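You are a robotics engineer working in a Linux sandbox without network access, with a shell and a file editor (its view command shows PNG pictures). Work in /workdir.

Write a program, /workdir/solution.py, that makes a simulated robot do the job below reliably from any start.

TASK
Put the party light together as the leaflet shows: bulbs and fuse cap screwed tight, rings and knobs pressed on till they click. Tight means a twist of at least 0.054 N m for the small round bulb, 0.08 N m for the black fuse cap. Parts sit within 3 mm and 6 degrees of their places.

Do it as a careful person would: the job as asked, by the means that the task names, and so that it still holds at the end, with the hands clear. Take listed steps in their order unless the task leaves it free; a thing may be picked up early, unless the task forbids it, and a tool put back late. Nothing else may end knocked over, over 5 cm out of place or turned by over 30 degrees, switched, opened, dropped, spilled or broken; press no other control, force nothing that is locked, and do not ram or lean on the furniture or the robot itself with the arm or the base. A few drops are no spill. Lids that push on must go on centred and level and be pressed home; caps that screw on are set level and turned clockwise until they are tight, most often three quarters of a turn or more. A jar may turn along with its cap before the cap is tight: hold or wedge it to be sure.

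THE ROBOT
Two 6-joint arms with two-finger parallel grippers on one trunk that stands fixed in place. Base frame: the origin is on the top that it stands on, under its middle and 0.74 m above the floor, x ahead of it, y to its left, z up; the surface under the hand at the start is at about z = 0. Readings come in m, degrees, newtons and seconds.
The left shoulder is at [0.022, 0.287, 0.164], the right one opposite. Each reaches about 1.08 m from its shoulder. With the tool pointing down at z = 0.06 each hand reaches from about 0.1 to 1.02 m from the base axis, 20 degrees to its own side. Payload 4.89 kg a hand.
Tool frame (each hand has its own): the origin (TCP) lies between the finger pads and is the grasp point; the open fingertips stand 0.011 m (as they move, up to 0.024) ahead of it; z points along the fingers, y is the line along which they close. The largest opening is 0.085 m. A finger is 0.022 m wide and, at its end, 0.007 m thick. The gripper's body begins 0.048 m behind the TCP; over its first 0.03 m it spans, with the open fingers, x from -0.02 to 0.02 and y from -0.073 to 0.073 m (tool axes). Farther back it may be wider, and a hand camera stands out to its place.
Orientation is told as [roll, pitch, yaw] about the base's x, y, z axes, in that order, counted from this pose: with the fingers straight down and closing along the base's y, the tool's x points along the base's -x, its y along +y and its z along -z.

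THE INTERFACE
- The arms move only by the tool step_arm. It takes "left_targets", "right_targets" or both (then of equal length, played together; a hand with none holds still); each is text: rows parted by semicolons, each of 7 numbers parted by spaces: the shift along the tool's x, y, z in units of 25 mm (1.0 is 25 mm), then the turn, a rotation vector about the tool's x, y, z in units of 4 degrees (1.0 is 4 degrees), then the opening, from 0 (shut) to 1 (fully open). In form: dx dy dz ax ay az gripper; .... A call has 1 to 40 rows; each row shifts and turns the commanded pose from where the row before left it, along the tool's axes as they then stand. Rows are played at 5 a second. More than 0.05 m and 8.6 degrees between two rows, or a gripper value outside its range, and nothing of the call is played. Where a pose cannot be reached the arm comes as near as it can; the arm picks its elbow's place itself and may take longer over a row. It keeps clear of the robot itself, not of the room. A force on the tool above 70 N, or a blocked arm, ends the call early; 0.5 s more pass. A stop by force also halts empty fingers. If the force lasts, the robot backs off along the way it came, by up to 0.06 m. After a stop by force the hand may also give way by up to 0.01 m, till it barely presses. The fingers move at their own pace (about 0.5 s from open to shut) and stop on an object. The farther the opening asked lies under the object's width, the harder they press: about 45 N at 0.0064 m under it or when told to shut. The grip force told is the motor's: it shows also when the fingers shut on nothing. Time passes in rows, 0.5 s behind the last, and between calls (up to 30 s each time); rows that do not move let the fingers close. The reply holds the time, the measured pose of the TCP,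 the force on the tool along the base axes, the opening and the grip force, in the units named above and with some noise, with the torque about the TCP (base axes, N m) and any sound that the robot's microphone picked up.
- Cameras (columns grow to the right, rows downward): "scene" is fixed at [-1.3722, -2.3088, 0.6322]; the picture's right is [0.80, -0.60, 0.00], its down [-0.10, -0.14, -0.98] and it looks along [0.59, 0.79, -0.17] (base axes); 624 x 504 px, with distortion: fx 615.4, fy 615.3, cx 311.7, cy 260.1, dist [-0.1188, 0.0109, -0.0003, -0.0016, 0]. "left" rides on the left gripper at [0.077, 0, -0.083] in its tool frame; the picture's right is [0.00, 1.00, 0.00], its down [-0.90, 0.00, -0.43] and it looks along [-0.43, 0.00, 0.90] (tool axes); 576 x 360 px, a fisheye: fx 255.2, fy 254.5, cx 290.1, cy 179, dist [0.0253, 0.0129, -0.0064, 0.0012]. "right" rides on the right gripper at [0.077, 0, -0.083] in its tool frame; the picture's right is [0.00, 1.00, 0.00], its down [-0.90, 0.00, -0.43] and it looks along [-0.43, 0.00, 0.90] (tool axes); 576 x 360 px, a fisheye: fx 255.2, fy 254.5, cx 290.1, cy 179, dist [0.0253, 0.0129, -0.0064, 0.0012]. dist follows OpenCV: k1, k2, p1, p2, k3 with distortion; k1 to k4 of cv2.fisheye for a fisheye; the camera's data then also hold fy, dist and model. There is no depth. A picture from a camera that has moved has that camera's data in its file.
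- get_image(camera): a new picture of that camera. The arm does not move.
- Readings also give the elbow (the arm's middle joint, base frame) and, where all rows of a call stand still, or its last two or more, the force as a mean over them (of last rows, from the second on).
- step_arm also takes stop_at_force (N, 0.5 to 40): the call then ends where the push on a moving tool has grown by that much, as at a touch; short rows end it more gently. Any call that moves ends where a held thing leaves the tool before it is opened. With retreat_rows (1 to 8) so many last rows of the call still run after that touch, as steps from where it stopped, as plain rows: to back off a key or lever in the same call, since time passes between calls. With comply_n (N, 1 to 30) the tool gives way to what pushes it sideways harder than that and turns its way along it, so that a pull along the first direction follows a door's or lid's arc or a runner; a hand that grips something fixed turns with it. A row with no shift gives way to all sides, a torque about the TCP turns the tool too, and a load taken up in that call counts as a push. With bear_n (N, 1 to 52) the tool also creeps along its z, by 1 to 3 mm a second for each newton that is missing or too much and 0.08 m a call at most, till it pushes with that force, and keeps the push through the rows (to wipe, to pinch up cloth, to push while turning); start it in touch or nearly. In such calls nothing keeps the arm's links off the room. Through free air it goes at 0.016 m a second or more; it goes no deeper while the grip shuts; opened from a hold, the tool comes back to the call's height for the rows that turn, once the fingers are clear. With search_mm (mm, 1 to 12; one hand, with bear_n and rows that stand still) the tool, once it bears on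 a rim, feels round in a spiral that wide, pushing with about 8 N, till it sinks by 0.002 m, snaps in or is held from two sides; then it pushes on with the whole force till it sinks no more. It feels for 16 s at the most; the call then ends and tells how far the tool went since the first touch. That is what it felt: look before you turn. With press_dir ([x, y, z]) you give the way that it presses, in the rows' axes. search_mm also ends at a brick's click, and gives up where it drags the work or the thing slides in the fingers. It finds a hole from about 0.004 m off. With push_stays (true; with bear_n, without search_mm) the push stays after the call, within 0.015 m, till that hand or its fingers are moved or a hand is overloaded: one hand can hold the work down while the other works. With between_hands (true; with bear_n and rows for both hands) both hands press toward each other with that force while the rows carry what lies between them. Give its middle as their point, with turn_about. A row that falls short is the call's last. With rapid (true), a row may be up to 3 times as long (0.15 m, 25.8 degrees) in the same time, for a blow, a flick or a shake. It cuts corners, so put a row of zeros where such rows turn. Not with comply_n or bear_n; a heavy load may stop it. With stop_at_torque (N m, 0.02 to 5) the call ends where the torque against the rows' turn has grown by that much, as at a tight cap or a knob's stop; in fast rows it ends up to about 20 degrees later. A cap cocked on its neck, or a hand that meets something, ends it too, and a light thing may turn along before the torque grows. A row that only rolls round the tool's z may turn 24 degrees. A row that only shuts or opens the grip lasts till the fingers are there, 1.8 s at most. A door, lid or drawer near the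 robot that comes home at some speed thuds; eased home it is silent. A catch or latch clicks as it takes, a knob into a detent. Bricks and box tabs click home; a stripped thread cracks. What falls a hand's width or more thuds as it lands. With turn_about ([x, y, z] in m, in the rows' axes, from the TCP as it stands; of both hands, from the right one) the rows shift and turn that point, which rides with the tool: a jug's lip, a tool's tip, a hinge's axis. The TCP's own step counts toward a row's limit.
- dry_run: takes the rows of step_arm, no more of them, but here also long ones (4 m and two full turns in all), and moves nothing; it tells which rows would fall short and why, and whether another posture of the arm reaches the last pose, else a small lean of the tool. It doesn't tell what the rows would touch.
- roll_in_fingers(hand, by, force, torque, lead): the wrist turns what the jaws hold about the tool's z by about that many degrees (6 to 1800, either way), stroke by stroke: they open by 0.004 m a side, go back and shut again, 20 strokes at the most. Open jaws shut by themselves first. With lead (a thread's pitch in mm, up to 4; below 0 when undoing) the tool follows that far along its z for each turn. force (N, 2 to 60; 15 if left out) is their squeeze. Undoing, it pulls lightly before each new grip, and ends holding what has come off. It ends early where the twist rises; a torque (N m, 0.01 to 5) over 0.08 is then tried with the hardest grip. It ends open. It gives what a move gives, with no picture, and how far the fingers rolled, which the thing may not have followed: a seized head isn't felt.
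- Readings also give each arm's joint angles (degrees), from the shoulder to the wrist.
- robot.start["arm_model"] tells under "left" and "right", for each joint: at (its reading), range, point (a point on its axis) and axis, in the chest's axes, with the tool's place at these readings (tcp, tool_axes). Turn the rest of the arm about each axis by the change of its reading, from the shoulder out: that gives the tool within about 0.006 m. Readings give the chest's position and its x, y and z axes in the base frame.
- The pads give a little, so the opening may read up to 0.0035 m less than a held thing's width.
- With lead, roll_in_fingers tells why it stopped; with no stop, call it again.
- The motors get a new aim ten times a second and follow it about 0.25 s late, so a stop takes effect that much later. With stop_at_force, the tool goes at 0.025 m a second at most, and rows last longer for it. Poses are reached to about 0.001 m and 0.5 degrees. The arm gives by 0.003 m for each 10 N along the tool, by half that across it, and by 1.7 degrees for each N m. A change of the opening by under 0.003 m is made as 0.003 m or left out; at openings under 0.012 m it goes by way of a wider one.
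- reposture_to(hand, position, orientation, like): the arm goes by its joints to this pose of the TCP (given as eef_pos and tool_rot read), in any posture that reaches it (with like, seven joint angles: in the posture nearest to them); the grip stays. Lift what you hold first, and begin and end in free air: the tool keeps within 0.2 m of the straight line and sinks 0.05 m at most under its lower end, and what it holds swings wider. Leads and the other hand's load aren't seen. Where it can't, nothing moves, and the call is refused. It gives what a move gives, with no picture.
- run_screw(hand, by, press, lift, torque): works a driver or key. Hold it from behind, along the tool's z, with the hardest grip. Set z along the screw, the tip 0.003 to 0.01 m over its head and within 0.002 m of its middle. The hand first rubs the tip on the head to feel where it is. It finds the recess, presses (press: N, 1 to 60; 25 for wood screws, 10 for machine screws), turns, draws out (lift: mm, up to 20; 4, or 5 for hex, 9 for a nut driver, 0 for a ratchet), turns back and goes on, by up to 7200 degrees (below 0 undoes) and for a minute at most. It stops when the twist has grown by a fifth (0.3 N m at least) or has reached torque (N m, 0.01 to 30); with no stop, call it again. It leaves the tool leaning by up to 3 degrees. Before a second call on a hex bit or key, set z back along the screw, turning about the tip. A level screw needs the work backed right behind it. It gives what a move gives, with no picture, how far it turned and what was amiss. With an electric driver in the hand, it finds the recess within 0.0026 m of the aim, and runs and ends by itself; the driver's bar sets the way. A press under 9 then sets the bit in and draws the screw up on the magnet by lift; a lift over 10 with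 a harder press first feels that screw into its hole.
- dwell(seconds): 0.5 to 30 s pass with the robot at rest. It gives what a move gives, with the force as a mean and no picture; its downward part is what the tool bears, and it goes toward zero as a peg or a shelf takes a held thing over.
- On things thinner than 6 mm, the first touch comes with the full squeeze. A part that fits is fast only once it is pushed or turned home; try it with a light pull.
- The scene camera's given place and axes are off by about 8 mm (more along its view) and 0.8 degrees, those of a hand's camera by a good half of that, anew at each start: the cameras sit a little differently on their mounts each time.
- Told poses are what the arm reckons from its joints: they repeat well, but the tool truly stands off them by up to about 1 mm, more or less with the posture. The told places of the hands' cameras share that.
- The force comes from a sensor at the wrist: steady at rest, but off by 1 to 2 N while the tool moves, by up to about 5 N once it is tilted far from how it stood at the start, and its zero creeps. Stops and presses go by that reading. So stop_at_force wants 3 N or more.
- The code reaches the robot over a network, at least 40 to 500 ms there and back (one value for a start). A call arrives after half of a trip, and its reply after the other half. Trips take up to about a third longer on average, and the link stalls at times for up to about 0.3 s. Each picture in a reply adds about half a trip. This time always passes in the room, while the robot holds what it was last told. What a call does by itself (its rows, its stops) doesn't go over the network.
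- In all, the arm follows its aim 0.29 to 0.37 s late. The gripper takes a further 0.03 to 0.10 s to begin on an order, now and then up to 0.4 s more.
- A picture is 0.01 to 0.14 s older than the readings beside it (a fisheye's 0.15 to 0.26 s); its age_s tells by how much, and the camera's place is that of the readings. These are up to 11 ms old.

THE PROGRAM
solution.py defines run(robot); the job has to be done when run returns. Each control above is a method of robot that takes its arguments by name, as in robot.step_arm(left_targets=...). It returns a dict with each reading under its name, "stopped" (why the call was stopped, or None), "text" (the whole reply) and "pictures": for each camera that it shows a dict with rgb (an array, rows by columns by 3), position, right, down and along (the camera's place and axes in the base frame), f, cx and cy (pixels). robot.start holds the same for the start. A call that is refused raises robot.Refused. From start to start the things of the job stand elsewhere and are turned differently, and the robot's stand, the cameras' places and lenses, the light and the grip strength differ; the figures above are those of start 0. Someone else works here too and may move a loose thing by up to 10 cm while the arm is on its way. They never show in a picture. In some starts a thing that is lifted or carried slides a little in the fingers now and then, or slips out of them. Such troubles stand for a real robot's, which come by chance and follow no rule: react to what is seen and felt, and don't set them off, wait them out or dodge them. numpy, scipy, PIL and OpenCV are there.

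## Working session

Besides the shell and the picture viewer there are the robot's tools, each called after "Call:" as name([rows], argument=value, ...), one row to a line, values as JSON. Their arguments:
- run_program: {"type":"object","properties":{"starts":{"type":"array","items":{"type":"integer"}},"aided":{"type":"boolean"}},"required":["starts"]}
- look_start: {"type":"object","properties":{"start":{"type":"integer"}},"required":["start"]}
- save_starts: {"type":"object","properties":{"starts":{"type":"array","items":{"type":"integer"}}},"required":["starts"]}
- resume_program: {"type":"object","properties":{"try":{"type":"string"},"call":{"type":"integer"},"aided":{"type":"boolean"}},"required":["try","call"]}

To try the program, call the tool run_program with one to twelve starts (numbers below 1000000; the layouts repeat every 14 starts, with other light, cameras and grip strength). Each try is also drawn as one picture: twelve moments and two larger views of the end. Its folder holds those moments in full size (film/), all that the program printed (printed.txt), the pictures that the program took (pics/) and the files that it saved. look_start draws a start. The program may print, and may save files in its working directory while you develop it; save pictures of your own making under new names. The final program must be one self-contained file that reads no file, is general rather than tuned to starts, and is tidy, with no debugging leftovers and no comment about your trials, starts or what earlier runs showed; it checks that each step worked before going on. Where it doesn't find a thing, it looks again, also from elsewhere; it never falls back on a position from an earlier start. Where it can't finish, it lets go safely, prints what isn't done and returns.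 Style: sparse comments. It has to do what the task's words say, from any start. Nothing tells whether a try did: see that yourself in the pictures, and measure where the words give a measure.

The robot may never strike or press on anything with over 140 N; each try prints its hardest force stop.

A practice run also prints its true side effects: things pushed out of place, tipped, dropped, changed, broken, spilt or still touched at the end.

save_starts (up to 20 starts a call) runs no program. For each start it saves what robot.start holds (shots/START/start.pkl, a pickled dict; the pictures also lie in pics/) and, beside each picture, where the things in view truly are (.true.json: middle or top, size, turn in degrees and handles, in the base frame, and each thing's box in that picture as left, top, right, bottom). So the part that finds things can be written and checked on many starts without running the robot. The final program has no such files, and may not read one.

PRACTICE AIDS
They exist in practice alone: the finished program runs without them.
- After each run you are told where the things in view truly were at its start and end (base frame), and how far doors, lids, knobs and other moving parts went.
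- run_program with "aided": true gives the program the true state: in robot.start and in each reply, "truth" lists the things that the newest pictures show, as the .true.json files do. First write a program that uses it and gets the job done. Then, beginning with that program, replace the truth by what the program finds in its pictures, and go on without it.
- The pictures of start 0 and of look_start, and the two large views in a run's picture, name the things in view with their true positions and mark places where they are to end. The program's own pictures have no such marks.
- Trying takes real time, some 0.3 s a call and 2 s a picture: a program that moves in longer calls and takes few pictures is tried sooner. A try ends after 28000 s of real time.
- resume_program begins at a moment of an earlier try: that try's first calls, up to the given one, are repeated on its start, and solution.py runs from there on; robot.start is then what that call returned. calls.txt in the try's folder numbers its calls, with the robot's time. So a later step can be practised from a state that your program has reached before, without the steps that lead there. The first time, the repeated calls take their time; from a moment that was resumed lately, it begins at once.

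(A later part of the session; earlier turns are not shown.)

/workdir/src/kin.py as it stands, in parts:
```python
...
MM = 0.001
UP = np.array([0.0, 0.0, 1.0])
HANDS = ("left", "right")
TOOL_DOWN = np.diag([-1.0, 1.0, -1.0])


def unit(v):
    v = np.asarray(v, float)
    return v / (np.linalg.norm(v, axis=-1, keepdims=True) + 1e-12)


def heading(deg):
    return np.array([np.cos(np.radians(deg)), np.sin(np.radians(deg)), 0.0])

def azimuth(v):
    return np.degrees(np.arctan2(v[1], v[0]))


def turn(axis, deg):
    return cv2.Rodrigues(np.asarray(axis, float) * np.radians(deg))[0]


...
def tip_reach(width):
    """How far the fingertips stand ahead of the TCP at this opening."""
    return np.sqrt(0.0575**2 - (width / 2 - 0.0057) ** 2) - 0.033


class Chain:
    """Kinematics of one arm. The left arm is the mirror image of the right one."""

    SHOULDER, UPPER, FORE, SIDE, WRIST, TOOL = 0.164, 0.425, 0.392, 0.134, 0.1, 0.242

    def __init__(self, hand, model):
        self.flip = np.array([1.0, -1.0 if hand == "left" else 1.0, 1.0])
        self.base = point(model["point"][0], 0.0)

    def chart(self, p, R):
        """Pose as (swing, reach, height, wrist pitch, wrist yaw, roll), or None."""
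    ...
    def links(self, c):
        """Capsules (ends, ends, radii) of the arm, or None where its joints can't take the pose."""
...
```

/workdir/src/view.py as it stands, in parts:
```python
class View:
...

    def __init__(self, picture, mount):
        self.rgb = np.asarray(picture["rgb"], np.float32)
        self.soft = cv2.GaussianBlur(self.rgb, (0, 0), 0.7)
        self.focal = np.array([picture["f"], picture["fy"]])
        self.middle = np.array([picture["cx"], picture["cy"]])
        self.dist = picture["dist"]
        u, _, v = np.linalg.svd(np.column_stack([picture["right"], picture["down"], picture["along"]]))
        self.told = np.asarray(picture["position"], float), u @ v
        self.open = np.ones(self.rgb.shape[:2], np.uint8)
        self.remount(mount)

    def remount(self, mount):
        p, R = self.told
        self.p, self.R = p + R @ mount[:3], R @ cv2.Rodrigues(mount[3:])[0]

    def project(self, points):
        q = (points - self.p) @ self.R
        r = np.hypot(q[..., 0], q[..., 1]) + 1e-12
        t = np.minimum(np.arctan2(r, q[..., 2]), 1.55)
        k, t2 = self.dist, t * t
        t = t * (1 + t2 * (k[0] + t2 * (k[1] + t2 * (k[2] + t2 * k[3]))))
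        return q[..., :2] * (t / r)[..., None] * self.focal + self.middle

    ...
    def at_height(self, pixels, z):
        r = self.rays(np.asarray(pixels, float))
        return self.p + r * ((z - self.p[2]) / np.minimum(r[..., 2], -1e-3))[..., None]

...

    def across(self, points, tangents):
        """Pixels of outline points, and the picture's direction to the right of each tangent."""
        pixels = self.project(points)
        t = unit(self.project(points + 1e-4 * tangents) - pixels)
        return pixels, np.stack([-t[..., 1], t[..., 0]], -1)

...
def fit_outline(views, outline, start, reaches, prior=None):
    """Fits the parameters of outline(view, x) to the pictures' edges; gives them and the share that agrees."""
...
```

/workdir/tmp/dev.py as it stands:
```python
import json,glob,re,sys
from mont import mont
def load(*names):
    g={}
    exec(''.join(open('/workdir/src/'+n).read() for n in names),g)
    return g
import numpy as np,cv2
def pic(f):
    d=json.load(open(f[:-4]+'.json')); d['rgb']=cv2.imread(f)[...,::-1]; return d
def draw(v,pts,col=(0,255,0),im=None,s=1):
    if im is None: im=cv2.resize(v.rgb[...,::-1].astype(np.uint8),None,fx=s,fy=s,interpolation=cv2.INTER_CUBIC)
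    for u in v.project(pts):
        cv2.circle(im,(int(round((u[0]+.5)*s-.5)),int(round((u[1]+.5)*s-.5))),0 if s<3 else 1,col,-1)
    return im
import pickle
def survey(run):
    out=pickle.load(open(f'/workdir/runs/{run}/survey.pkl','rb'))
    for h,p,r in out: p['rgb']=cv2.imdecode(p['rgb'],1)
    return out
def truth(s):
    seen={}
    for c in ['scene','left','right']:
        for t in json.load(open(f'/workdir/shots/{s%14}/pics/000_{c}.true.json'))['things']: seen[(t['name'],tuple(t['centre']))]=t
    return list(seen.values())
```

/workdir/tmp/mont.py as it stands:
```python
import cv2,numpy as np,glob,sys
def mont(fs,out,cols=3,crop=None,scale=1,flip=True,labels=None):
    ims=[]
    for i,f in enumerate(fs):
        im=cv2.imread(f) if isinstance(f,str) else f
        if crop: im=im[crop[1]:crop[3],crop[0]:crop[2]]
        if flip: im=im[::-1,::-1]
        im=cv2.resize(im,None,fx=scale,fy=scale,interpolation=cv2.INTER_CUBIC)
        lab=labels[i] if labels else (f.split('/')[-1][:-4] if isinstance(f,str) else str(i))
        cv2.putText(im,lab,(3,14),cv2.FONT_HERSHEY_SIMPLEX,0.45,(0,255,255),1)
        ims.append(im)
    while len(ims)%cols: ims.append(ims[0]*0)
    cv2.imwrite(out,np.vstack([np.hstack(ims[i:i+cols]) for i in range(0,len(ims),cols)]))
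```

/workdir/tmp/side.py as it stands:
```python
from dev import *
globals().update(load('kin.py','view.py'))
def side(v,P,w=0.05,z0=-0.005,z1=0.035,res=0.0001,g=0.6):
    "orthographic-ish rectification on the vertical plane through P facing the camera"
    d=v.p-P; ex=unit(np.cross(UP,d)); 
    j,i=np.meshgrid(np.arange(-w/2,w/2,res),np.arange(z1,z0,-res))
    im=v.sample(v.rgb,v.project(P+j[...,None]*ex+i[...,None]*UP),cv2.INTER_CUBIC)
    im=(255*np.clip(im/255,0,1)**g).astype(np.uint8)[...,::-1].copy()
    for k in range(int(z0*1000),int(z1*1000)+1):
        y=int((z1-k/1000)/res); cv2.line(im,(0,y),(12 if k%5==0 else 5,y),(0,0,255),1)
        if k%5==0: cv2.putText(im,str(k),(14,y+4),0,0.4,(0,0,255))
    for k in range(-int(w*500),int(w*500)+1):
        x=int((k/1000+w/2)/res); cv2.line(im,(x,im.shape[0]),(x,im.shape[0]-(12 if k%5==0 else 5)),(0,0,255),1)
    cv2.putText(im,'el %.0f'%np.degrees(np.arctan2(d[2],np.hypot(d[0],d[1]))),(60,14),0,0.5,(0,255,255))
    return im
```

View /workdir/tmp/m1.png

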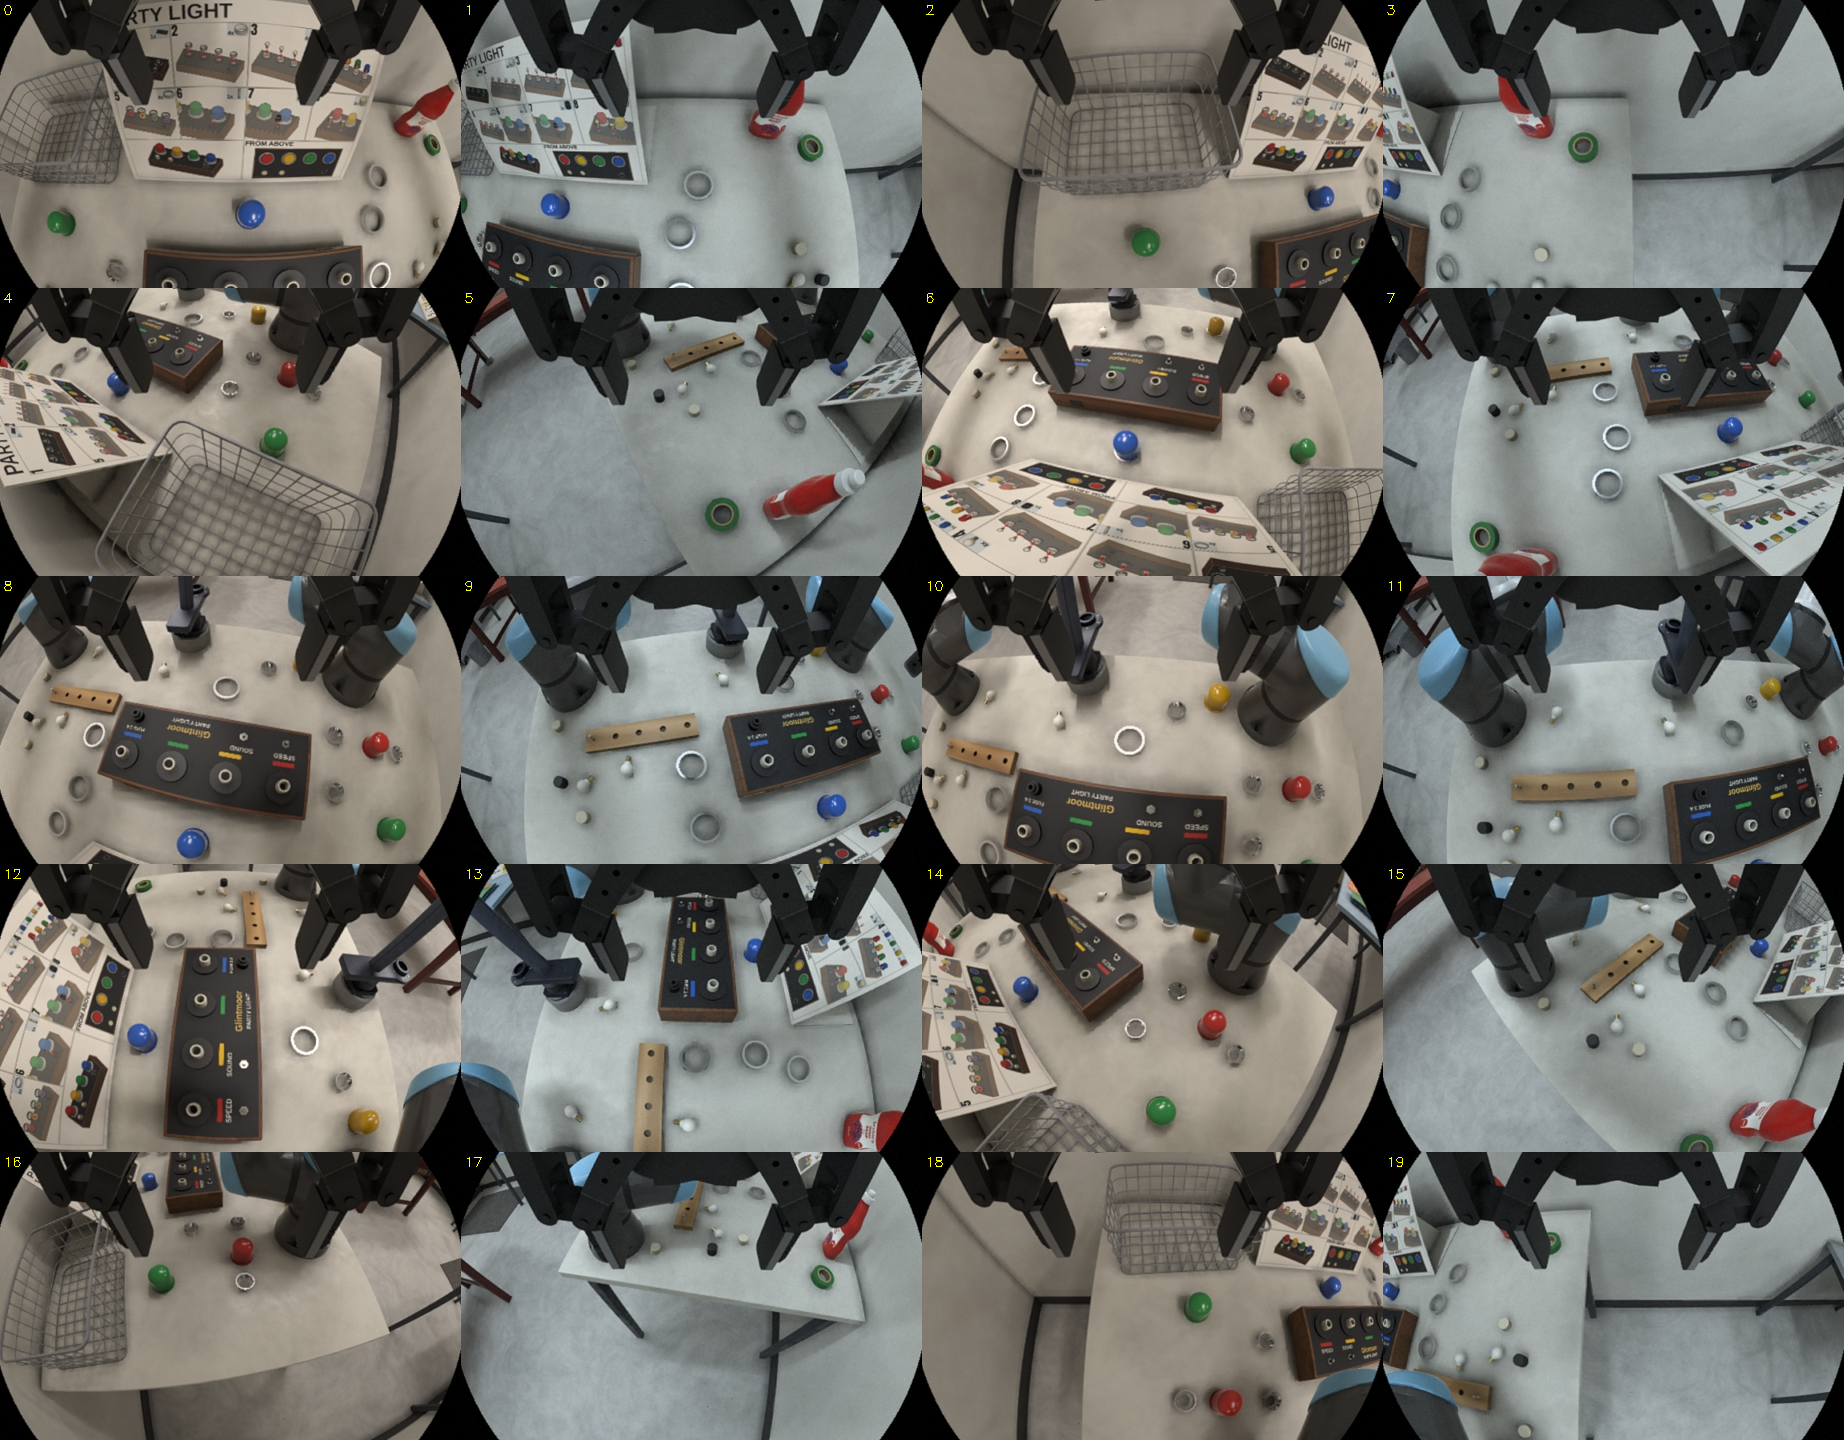

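```bash
cd /workdir/src; python3 - <<'E'
s=open('view.py').read()
s=s.replace('''    def __init__(self, picture, mount):
        self.rgb = np.asarray(picture["rgb"], np.float32)
        self.soft = cv2.GaussianBlur(self.rgb, (0, 0), 0.7)
''','''    def __init__(self, picture, tcp, mount, width, capsules):
        self.soft = cv2.GaussianBlur(np.asarray(picture["rgb"], np.float32), (0, 0), 0.7)
''')
s=s.replace('''        self.told = np.asarray(picture["position"], float), u @ v
        self.open = np.ones(self.rgb.shape[:2], np.uint8)
        self.remount(mount)

    def remount(self, mount):
        p, R = self.told
        self.p, self.R = p + R @ mount[:3], R @ cv2.Rodrigues(mount[3:])[0]
''','''        self.tcp, self.axes = tcp, u @ v @ CAMERA_AXES.T
        self.width, self.capsules = width, capsules
        self.remount(mount)
        self.mask()

    def remount(self, mount):
        self.p = self.tcp + self.axes @ (CAMERA + mount[:3])
        self.R = self.axes @ cv2.Rodrigues(mount[3:])[0] @ CAMERA_AXES

    def mask(self):
        """Marks the pixels that the robot itself doesn't cover."""
        rows, columns = np.indices(self.soft.shape[:2])
        self.open = (np.hypot(columns - self.middle[0], rows - self.middle[1]) < 1.09 * self.focal[0]).astype(np.uint8)
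        self.open[[0, -1]] = self.open[:, [0, -1]] = 0
        for corners in hand_blocks(self.width):
            self.cover(self.tcp + corners @ self.axes.T)
        for a, b, r in zip(*self.capsules):
            stops = np.linspace(a, b, 2 + int(np.linalg.norm(b - a) / 0.05))
            balls = [c + (r + 0.004) * SPHERE for c in stops]
            for pair in zip(balls, balls[1:]):
                self.cover(np.vstack(pair))

    def cover(self, points):
        ahead = points[unit(points - self.p) @ self.R[:, 2] > 0.1]
        if len(ahead) > 2:
            cv2.fillConvexPoly(self.open, cv2.convexHull(self.project(ahead).round().astype(np.int32)), 0)
''')
s=s.replace('''    def across(self''','''    def plan_view(self, grid):
        """The picture laid on a grid of points, and how sharp it is there (0 where hidden)."""
        pixels = self.project(grid).astype(np.float32)
        sight = self.p - grid
        span = np.linalg.norm(sight, axis=-1)
        sharp = (sight[..., 2] / span) ** 2 * np.minimum(0.3 / span, 1.5)
        sharp *= cv2.remap(self.open, pixels, None, cv2.INTER_NEAREST)
        return cv2.remap(self.soft, pixels, None, cv2.INTER_LINEAR), sharp.astype(np.float32)

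    def across(self''')
open('view.py','w').write(s)
s=open('kin.py').read()
s=s.replace('''TOOL_DOWN = np.diag([-1.0, 1.0, -1.0])
''','''TOOL_DOWN = np.diag([-1.0, 1.0, -1.0])
CAMERA = np.array([0.077, 0.0, -0.083])
CAMERA_AXES = np.array([[0.0, -0.903, -0.4297], [1.0, 0.0, 0.0], [0.0, -0.4297, 0.903]])
SPHERE = np.array([[np.cos(2.4 * i) * np.sqrt(1 - z * z), np.sin(2.4 * i) * np.sqrt(1 - z * z), z]
                   for i, z in enumerate(np.linspace(-0.98, 0.98, 60))])
# The trunk's mast as capsules: ends, ends, radii.
MAST = (np.array([[0.0, 0.0, 0.0], [0.02, 0.0, 0.085], [-0.04, 0.0, 0.09]]),
        np.array([[0.0, 0.0, 0.035], [-0.085, 0.0, 0.085], [-0.19, 0.0, 0.65]]),
        np.array([0.05, 0.032, 0.022]))
''')
s=s.replace('''class Chain:''','''def hand_blocks(width):
    """Convex pieces of the gripper, as corners in the tool frame."""
    y, z = width / 2, tip_reach(width)
    pieces = [(0.012, [(y - 0.001, z + 0.001), (y + 0.009, z + 0.001), (y + 0.014, z - 0.04), (y - 0.001, z - 0.04)]),
              (0.021, [(y - 0.002, z - 0.038), (y + 0.012, z - 0.036), (y + 0.033, z - 0.047), (0.073, -0.085),
                       (0.03, -0.1), (0.006, -0.08), (y - 0.012, z - 0.05)])]
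    blocks = [np.array([[s * half, side * a, b] for s in (-1, 1) for a, b in outline])
              for half, outline in pieces for side in (-1, 1)]
    return blocks + [np.array([[s * 0.03, a, b] for s in (-1, 1) for a in (-0.04, 0.04) for b in (-0.1, -0.068)])]


def joined(*capsules):
    return tuple(np.concatenate([c[i] for c in capsules]) for i in range(3))


class Chain:''')
open('kin.py','w').write(s)
E
cat > case.py <<'E'
COLOURS = ("red", "yellow", "green", "blue")
HUES = {"red": 0.0, "yellow": 47.0, "green": 138.0, "blue": 220.0}
PANEL_Z = 0.058
LAMP_X = dict(zip(COLOURS, (-0.132, -0.044, 0.044, 0.132)))
LAMP_Y, BAR_Y = 0.028, -0.0105
SHAFTS = ((-0.132, -0.046), (-0.06, -0.046))
HOLDER = (0.132, -0.046)


def level_grid(low, high, cell, z):
    x, y = np.meshgrid(np.arange(low[0], high[0], cell), np.arange(low[1], high[1], cell), indexing="ij")
    return np.stack([x, y, np.full_like(x, z)], -1).astype(np.float32)


def hue_mask(rgb, colour, least=0.35, spread=24):
    hsv = cv2.cvtColor(np.asarray(rgb, np.float32) / 255, cv2.COLOR_RGB2HSV)
    return (np.abs((hsv[..., 0] - HUES[colour] + 180) % 360 - 180) < spread) & (hsv[..., 1] > least) & (hsv[..., 2] > 0.1)


def rectangle(x, y, half_x, half_y, spacing):
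    """Points and anticlockwise tangents on a level rectangle, corners left out."""
    points, tangents = [], []
    for out, reach, half in (((0, -1), half_y, half_x), ((1, 0), half_x, half_y),
                             ((0, 1), half_y, half_x), ((-1, 0), half_x, half_y)):
        out, along = np.array([*out, 0.0]), np.array([-out[1], out[0], 0.0])
        for t in np.linspace(-1, 1, 2 + int(2 * half / spacing)) * (half - 0.002):
            points.append(np.array([x, y, 0.0]) + reach * out + t * along)
            tangents.append(along)
    return np.array(points), np.array(tangents)


def panel_edges():
    shapes = [rectangle(x, BAR_Y, 0.018, 0.0035, 0.003) for x in LAMP_X.values()] + [rectangle(0, 0, 0.174, 0.069, 0.012)]
    signs = [np.full(len(shape[0]), 1.0 if i == 4 else -1.0) for i, shape in enumerate(shapes)]
    return np.vstack([s[0] for s in shapes]), np.vstack([s[1] for s in shapes]), np.concatenate(signs)


PANEL_EDGES = panel_edges()


def on_case(case, x, y, z=0.0):
    """A point of the panel in the base frame; case is (x, y, z, yaw in radians) of the panel's middle."""
    return case[:3] + turn(UP, np.degrees(case[3])) @ [x, y, z]


def panel_outline(view, case):
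    points, tangents, signs = PANEL_EDGES
    R = turn(UP, np.degrees(case[3]))
    return case[:3] + points @ R.T, tangents @ R.T, signs, np.ones(len(signs), bool)


def colour_bars(view):
    """The coloured marks of the panel that this picture shows: (colour, pixel)."""
    cell = 0.001
    grid = level_grid(view.p - 0.36, view.p + 0.36, cell, PANEL_Z)
    rgb, sharp = view.plan_view(grid)
    bright = rgb.max(-1)
    ground = cv2.morphologyEx(bright, cv2.MORPH_OPEN, np.ones((15, 15)))
    raised = (bright > 1.3 * ground + 8) & (sharp > 0.2)
    bars = []
    for colour in COLOURS:
        marks = (hue_mask(rgb, colour, 0.25) & raised).astype(np.uint8)
        for contour in cv2.findContours(marks, cv2.RETR_EXTERNAL, cv2.CHAIN_APPROX_SIMPLE)[0]:
            (column, row), sides, _ = cv2.minAreaRect(contour)
            if 30 < max(sides) < 45 and 3.5 < min(sides) < 12 and cv2.contourArea(contour) > 0.65 * np.prod(sides):
                bars.append((colour, view.project(grid[0, 0] + cell * np.array([row, column, 0]))))
    return bars


def find_case(views):
    """Rough pose of the case from its coloured marks, with the marks that agree; None if it isn't seen."""
    marks = [(view, colour, pixel) for view in views for colour, pixel in colour_bars(view)]
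    places = np.array([view.at_height(pixel, PANEL_Z) for view, _, pixel in marks])
    along = np.array([LAMP_X[colour] for _, colour, _ in marks])
    best = None, []
    for i, j in zip(*np.triu_indices(len(marks), 1)):
        if marks[i][0] is not marks[j][0] or along[i] == along[j]:
            continue
        step = (places[j] - places[i]) / (along[j] - along[i])
        if abs(np.linalg.norm(step) - 1) < 0.12:
            R = turn(UP, azimuth(step))
            case = np.append(places[i] - R @ [along[i], BAR_Y, 0], np.radians(azimuth(step)))
            agree = [m for m, p, x in zip(marks, places, along) if np.linalg.norm(on_case(case, x, BAR_Y) - p) < 0.035]
            if len(agree) > len(best[1]):
                best = case, agree
    return best


def calibrate(views, mount):
    """Measures how the camera sits on its hand, and the case's pose, from pictures of the panel."""
    case, marks = find_case(views)
    if case is None:
        return None
    start = np.concatenate([mount, case])
    prior = np.array([0.01] * 3 + [0.015] * 3 + [1, 1, 0.002, 1])

    def misses(x):
        for view in views:
            view.remount(x[:6])
        off = [view.project(on_case(x[6:], LAMP_X[colour], BAR_Y)) - pixel for view, colour, pixel in marks]
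        return np.concatenate(off + [(x - start) / prior])

    def outline(view, x):
        view.remount(x[:6])
        return panel_outline(view, x[6:])

    x = least_squares(misses, start, loss="soft_l1", x_scale=MM).x
    misses(x)
    for view in views:
        view.mask()
    showing = [view for view in views if any(view is mark[0] for mark in marks)]
    x, agreement = fit_outline(showing, outline, x, (2.5, 1.5), prior)
    for view in views:
        view.remount(x[:6])
    return x[:6], x[6:], agreement

E
cd ../tmp; cat >> dev.py <<'E'
def views(G,run):
    S=survey(run); st=pickle.load(open('/workdir/shots/0/start.pkl','rb'))
    ch={h:G['Chain'](h,st['arm_model'][h]) for h in G['HANDS']}
    V={'left':[],'right':[]}
    for h,p,r in S:
        caps=[G['MAST']]
        for k in ch:
            R=G['Rotation'].from_euler('xyz',r[k+'_tool_rot'],degrees=True).as_matrix()@G['TOOL_DOWN']; P=np.array(r[k+'_eef_pos'])
            L=ch[k].links(ch[k].chart(P,R))
            if L is not None: caps.append(L)
            if k!=h: caps.append((np.array([P-0.14*R[:,2]]),np.array([P-0.04*R[:,2]]),np.array([0.09])))
        V[h].append(G['View'](p,np.array(r[h+'_eef_pos']),np.zeros(6),r[h+'_gripper_width'],G['joined'](*caps)))
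    return V
E
sed -i 's/v.rgb\[/v.soft[/' dev.py; sed -i 's/v.rgb,/v.soft,/' side.py
cat > t.py <<'E'
from dev import *
import time
G=load('kin.py','view.py','case.py'); globals().update(G)
np.set_printoptions(suppress=True,precision=2,linewidth=150)
M={}
for s in range(12):
    t=time.time()
    V=views(G,f'008_start{s}')
    for h in HANDS:
        m,c,q=calibrate(V[h],np.zeros(6)); M[s,h]=m,c
        print(s,h,m[:3]*1e3,np.degrees(m[3:]),c[:3]*1e3,round(np.degrees(c[3]),2),round(q,2),len(find_case(V[h])[1]),[(t['centre'],t['yaw']) for t in truth(s) if 'case' in t['name']],round(time.time()-t,1))
    if s==10:
        mont([(v.soft[...,::-1]*np.where(v.open[...,None],1,[1,1,1.6])+np.where(v.open[...,None],0,[0,0,50])).clip(0,255).astype(np.uint8) for v in V['left'][4:10]+V['right'][4:10]],'m1.png',3)
pickle.dump(M,open('mounts.pkl','wb'))
E
python3 t.py
```

```text
0 left [-6.87 -1.38  3.64] [ 0.33 -0.25 -0.13] [353.02  -6.83  58.16] -91.22 0.91 20 [([0.353, -0.007, 0.039], -91.0)] 2.4
0 right [ 0.55  1.34 -1.29] [ 0.23  0.06 -0.3 ] [352.9   -6.91  57.96] -91.2 0.9 22 [([0.353, -0.007, 0.039], -91.0)] 4.4
1 left [-1.26  1.15  4.67] [0.06 0.05 0.08] [228.98 139.04  58.09] 0.74 0.9 18 [([0.229, 0.139, 0.039], 1.0)] 2.2
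1 right [-9.13  2.07  9.51] [-0.45  0.25  0.05] [228.64 137.98  58.26] 0.74 0.87 15 [([0.229, 0.139, 0.039], 1.0)] 4.2
2 left [-4.49  1.36 -0.99] [ 0.07 -0.48 -0.47] [300.76 -57.97  58.02] -89.15 0.93 14 [([0.301, -0.058, 0.039], -89.0)] 2.1
2 right [-0.87 -1.75 -2.53] [-0.04  0.22  0.33] [300.68 -57.73  57.8 ] -89.13 0.88 21 [([0.301, -0.058, 0.039], -89.0)] 4.1
3 left [-2.89 -4.72  6.59] [ 0.07  0.05 -0.07] [327.44  51.34  58.16] -89.53 0.88 22 [([0.328, 0.051, 0.039], -90.0)] 2.2
3 right [0.98 1.38 4.71] [-0.69 -0.05 -0.18] [327.37  51.75  58.24] -89.44 0.9 15 [([0.328, 0.051, 0.039], -90.0)] 4.2
4 left [-1.67 -0.16  4.99] [-0.18  0.08 -0.79] [304.69 140.55  58.1 ] -90.0 0.87 22 [([0.305, 0.14, 0.039], -90.0)] 2.2
4 right [ 0.9   1.86 -2.09] [ 0.15  0.27 -0.42] [305.62 140.64  57.9 ] -90.11 0.91 9 [([0.305, 0.14, 0.039], -90.0)] 4.2
5 left [1.64 0.34 3.28] [ 0.21 -0.29 -0.16] [279.51 129.62  58.22] -90.42 0.84 20 [([0.28, 0.13, 0.039], -90.0)] 2.2
5 right [ 0.91 -2.92 -0.08] [-0.07 -0.32 -0.34] [278.99 130.09  58.09] -90.38 0.89 12 [([0.28, 0.13, 0.039], -90.0)] 4.2
6 left [ 2.59  1.81 -2.  ] [-0.02  0.12 -0.5 ] [305.37 140.52  58.11] -89.91 0.92 25 [([0.305, 0.14, 0.039], -90.0)] 2.2
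6 right [-1.95  0.95  4.28] [ 0.61 -0.27  0.19] [304.69 140.35  58.16] -90.03 0.91 10 [([0.305, 0.14, 0.039], -90.0)] 4.2
7 left [ 0.47 -2.61 -0.31] [-0.6   0.03  0.05] [281.12  16.88  57.99] 169.05 0.89 17 [([0.281, 0.017, 0.039], 169.0)] 2.2
7 right [-3.41  1.03  1.99] [-0.17 -0.43 -0.28] [280.47  16.78  57.98] 169.01 0.84 11 [([0.281, 0.017, 0.039], 169.0)] 4.3
8 left [-4.4   1.08 -2.44] [-0.6   0.11  0.12] [288.27 -13.38  58.03] -91.9 0.86 17 [([0.288, -0.012, 0.039], -92.0)] 2.4
8 right [ 0.1  -2.37 -2.43] [ 0.21  0.13 -0.36] [288.38 -11.61  57.94] -92.05 0.88 18 [([0.288, -0.012, 0.039], -92.0)] 4.5
9 left [-0.14  2.4   3.42] [0.17 0.04 0.07] [305.39 140.2   58.03] -89.92 0.85 23 [([0.305, 0.14, 0.039], -90.0)] 2.3
9 right [ 0.76 -0.27  4.21] [-0.11 -0.13  0.22] [305.   140.45  58.19] -90.06 0.9 10 [([0.305, 0.14, 0.039], -90.0)] 4.3
10 left [-2.85 -1.41  5.29] [0.38 0.25 0.06] [316.54 109.57  58.22] -91.14 0.89 22 [([0.316, 0.11, 0.039], -91.0)] 2.3
10 right [-0.15  3.33 -8.7 ] [ 0.28 -0.2  -0.22] [315.48 109.63  57.68] -91.11 0.89 13 [([0.316, 0.11, 0.039], -91.0)] 4.5
11 left [-7.13  0.39 -2.44] [0.17 0.55 0.34] [304.3   40.86  57.91] -89.98 0.92 20 [([0.305, 0.04, 0.039], -90.0)] 2.4
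11 right [-1.45 -1.1   3.58] [ 0.02  0.09 -0.06] [305.    40.18  58.25] -89.96 0.9 17 [([0.305, 0.04, 0.039], -90.0)] 4.3
```

View /workdir/tmp/m1.png

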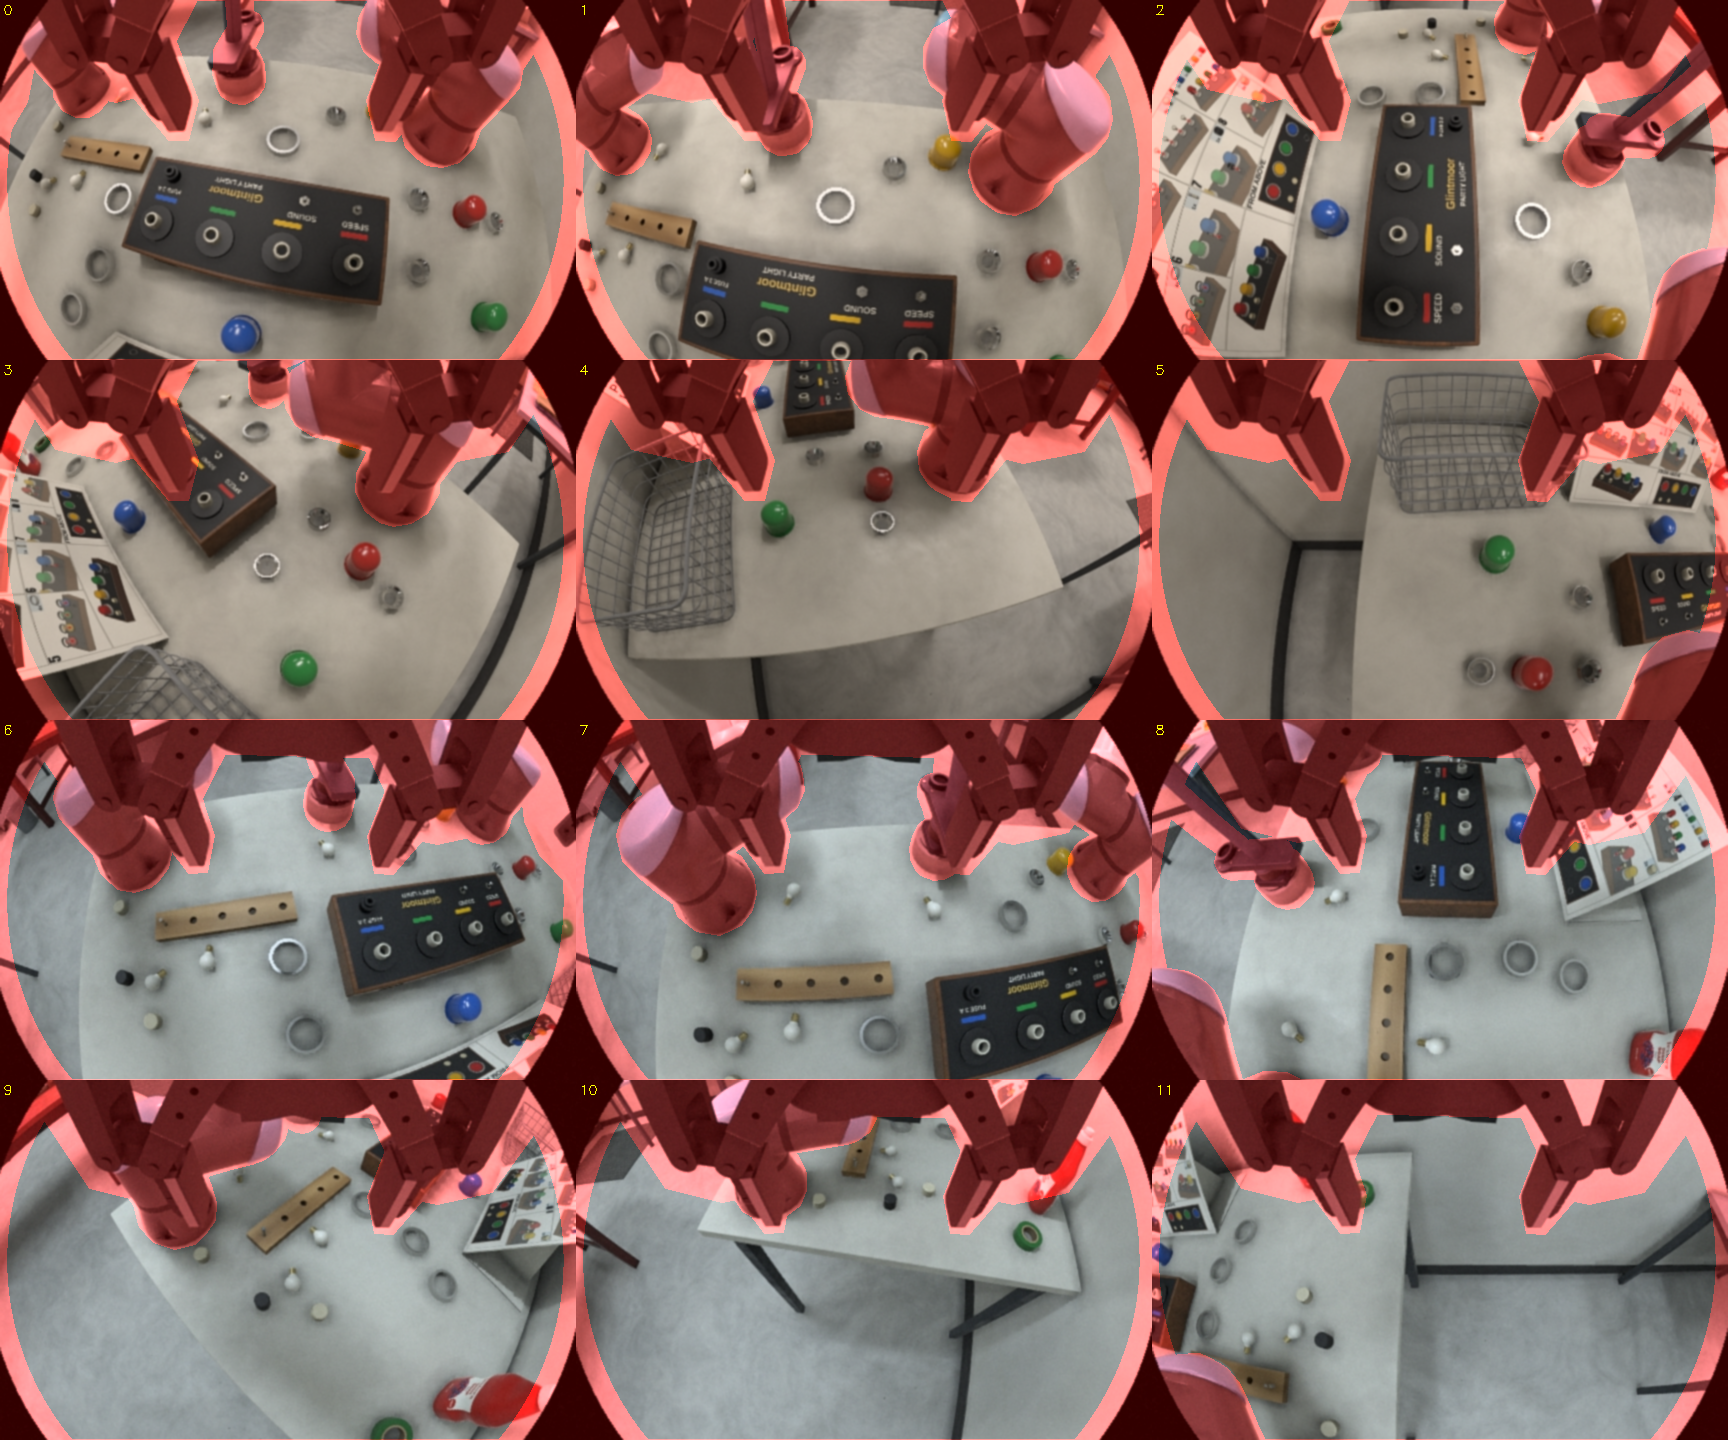

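```bash
cd /workdir && ls . src tmp runs && cat src/build.sh && cat src/kin.py
```

```text
.:
pics
runs
shots
solution.py
src
start0
tmp

runs:
002_start1
003_start9
004_start9
005_start9
006_start9
007_start9
008_start0
008_start1
008_start10
008_start11
008_start2
008_start3
008_start4
008_start5
008_start6
008_start7
008_start8
008_start9

src:
build.sh
case.py
e2.py
e3.py
e4.py
kin.py
mot0.py
view.py

tmp:
ba.py
ba2.py
cam.py
case9cam.npy
case9read.npy
corr9.npy
dev.py
lib0.py
m1.png
m2.png
mont.py
mounts.pkl
side.py
t.py
#!/bin/bash
cd /workdir/src; cat "$@" > ../solution.py
import numpy as np
import cv2
from scipy import ndimage
from scipy.optimize import least_squares
from scipy.spatial.transform import Rotation

MM = 0.001
UP = np.array([0.0, 0.0, 1.0])
HANDS = ("left", "right")
TOOL_DOWN = np.diag([-1.0, 1.0, -1.0])
CAMERA = np.array([0.077, 0.0, -0.083])
CAMERA_AXES = np.array([[0.0, -0.903, -0.4297], [1.0, 0.0, 0.0], [0.0, -0.4297, 0.903]])
SPHERE = np.array([[np.cos(2.4 * i) * np.sqrt(1 - z * z), np.sin(2.4 * i) * np.sqrt(1 - z * z), z]
                   for i, z in enumerate(np.linspace(-0.98, 0.98, 60))])
# The trunk's mast as capsules: ends, ends, radii.
MAST = (np.array([[0.0, 0.0, 0.0], [0.02, 0.0, 0.085], [-0.04, 0.0, 0.09]]),
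        np.array([[0.0, 0.0, 0.035], [-0.085, 0.0, 0.085], [-0.19, 0.0, 0.65]]),
        np.array([0.05, 0.032, 0.022]))


def unit(v):
    v = np.asarray(v, float)
    return v / (np.linalg.norm(v, axis=-1, keepdims=True) + 1e-12)


def heading(deg):
    return np.array([np.cos(np.radians(deg)), np.sin(np.radians(deg)), 0.0])


def azimuth(v):
    return np.degrees(np.arctan2(v[1], v[0]))


def turn(axis, deg):
    return cv2.Rodrigues(np.asarray(axis, float) * np.radians(deg))[0]


def tool_axes(yaw, pitch=0.0):
    """Fingers down, closing level; a positive pitch lifts the camera's side."""
    return turn(UP, yaw) @ turn([0, 1, 0], pitch) @ TOOL_DOWN


def point(xy, z):
    return np.array([xy[0], xy[1], z])


def tip_reach(width):
    """How far the fingertips stand ahead of the TCP at this opening."""
    return np.sqrt(0.0575**2 - (width / 2 - 0.0057) ** 2) - 0.033


def hand_blocks(width):
    """Convex pieces of the gripper, as corners in the tool frame."""
    y, z = width / 2, tip_reach(width)
    pieces = [(0.012, [(y - 0.001, z + 0.001), (y + 0.009, z + 0.001), (y + 0.014, z - 0.04), (y - 0.001, z - 0.04)]),
              (0.021, [(y - 0.002, z - 0.038), (y + 0.012, z - 0.036), (y + 0.033, z - 0.047), (0.073, -0.085),
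                       (0.03, -0.1), (0.006, -0.08), (y - 0.012, z - 0.05)])]
    blocks = [np.array([[s * half, side * a, b] for s in (-1, 1) for a, b in outline])
              for half, outline in pieces for side in (-1, 1)]
    return blocks + [np.array([[s * 0.03, a, b] for s in (-1, 1) for a in (-0.04, 0.04) for b in (-0.1, -0.068)])]


def joined(*capsules):
    return tuple(np.concatenate([c[i] for c in capsules]) for i in range(3))


class Chain:
    """Kinematics of one arm. The left arm is the mirror image of the right one."""

    SHOULDER, UPPER, FORE, SIDE, WRIST, TOOL = 0.164, 0.425, 0.392, 0.134, 0.1, 0.242

    def __init__(self, hand, model):
        self.flip = np.array([1.0, -1.0 if hand == "left" else 1.0, 1.0])
        self.base = point(model["point"][0], 0.0)

    def chart(self, p, R):
        """Pose as (swing, reach, height, wrist pitch, wrist yaw, roll), or None."""
        p, x, z = (p - self.base) * self.flip, R[:, 0] * self.flip, R[:, 2] * self.flip
        w = p - self.TOOL * z
        r = np.hypot(w[0], w[1])
        if r < self.SIDE + 0.01:
            return None
        swing = azimuth(w) - np.degrees(np.arcsin(self.SIDE / r))
        u, v = heading(swing), heading(swing + 90)
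        a = unit(np.cross(z, v))
        angles = np.degrees([np.arctan2(-a[2], a @ u), np.arccos(z @ v), np.arctan2(np.cross(-a, x) @ z, -a @ x)])
        return np.array([swing, p @ u, p[2], *angles])

    def frames(self, c):
        u, v = heading(c[0]), heading(c[0] + 90)
        pitch, yaw, roll = np.radians(c[3:])
        a = np.cos(pitch) * u - np.sin(pitch) * UP
        z = np.cos(yaw) * v - np.sin(yaw) * (np.sin(pitch) * u + np.cos(pitch) * UP)
        x = -a * np.cos(roll) - np.cross(z, a) * np.sin(roll)
        p = c[1] * u + c[2] * UP + (self.SIDE + self.TOOL * np.cos(yaw)) * v
        return u, v, a, x, z, p

    def pose(self, c):
        x, z, p = [q * self.flip for q in self.frames(c)[3:]]
        return self.base + p, np.column_stack([x, np.cross(z, x), z])

    def links(self, c):
        """Capsules (ends, ends, radii) of the arm, or None where its joints can't take the pose."""
        u, v, a, _, z, p = self.frames(c)
        w3 = p - self.TOOL * z
        w2 = w3 - self.WRIST * a
        s = self.SHOULDER * UP
        out, rise = w2 @ u, w2[2] - self.SHOULDER
        cos = (out**2 + rise**2 - self.UPPER**2 - self.FORE**2) / (2 * self.UPPER * self.FORE)
        bend = np.arccos(np.clip(cos, -1, 1))
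        lean = np.arctan2(out, rise) - np.arctan2(self.FORE * np.sin(bend), self.UPPER + self.FORE * np.cos(bend))
        q = np.array([c[0], np.degrees(lean), np.degrees(bend), np.degrees(lean + bend) - c[3], c[4], c[5]])
        if (q < [-165, -90, 18, -60, 25, -170]).any() or (q > [165, 107, 158, 268, 155, 170]).any():
            return None
        e = s + self.UPPER * (np.sin(lean) * u + np.cos(lean) * UP)
        w1 = w2 - 0.127 * v
        parts = [(0.02 * UP, 0.03 * UP, 0.076), (0.06 * UP, s + 0.02 * UP, 0.06), (s, s + 0.158 * v, 0.06),
                 (s + 0.138 * v, e + 0.138 * v, 0.052), (e + 0.027 * v, e + 0.147 * v, 0.057),
                 (e + 0.007 * v, w1, 0.04), (w1 - 0.02 * v, w2, 0.04), (w2 - 0.012 * a, w3 + 0.01 * a, 0.04),
                 (w3 - 0.02 * z, w3 + 0.06 * z, 0.04)]
        ends = [self.base + np.array([part[i] for part in parts]) * self.flip for i in (0, 1)]
        self.q = q
        return ends[0], ends[1], np.array([part[2] for part in parts])
```

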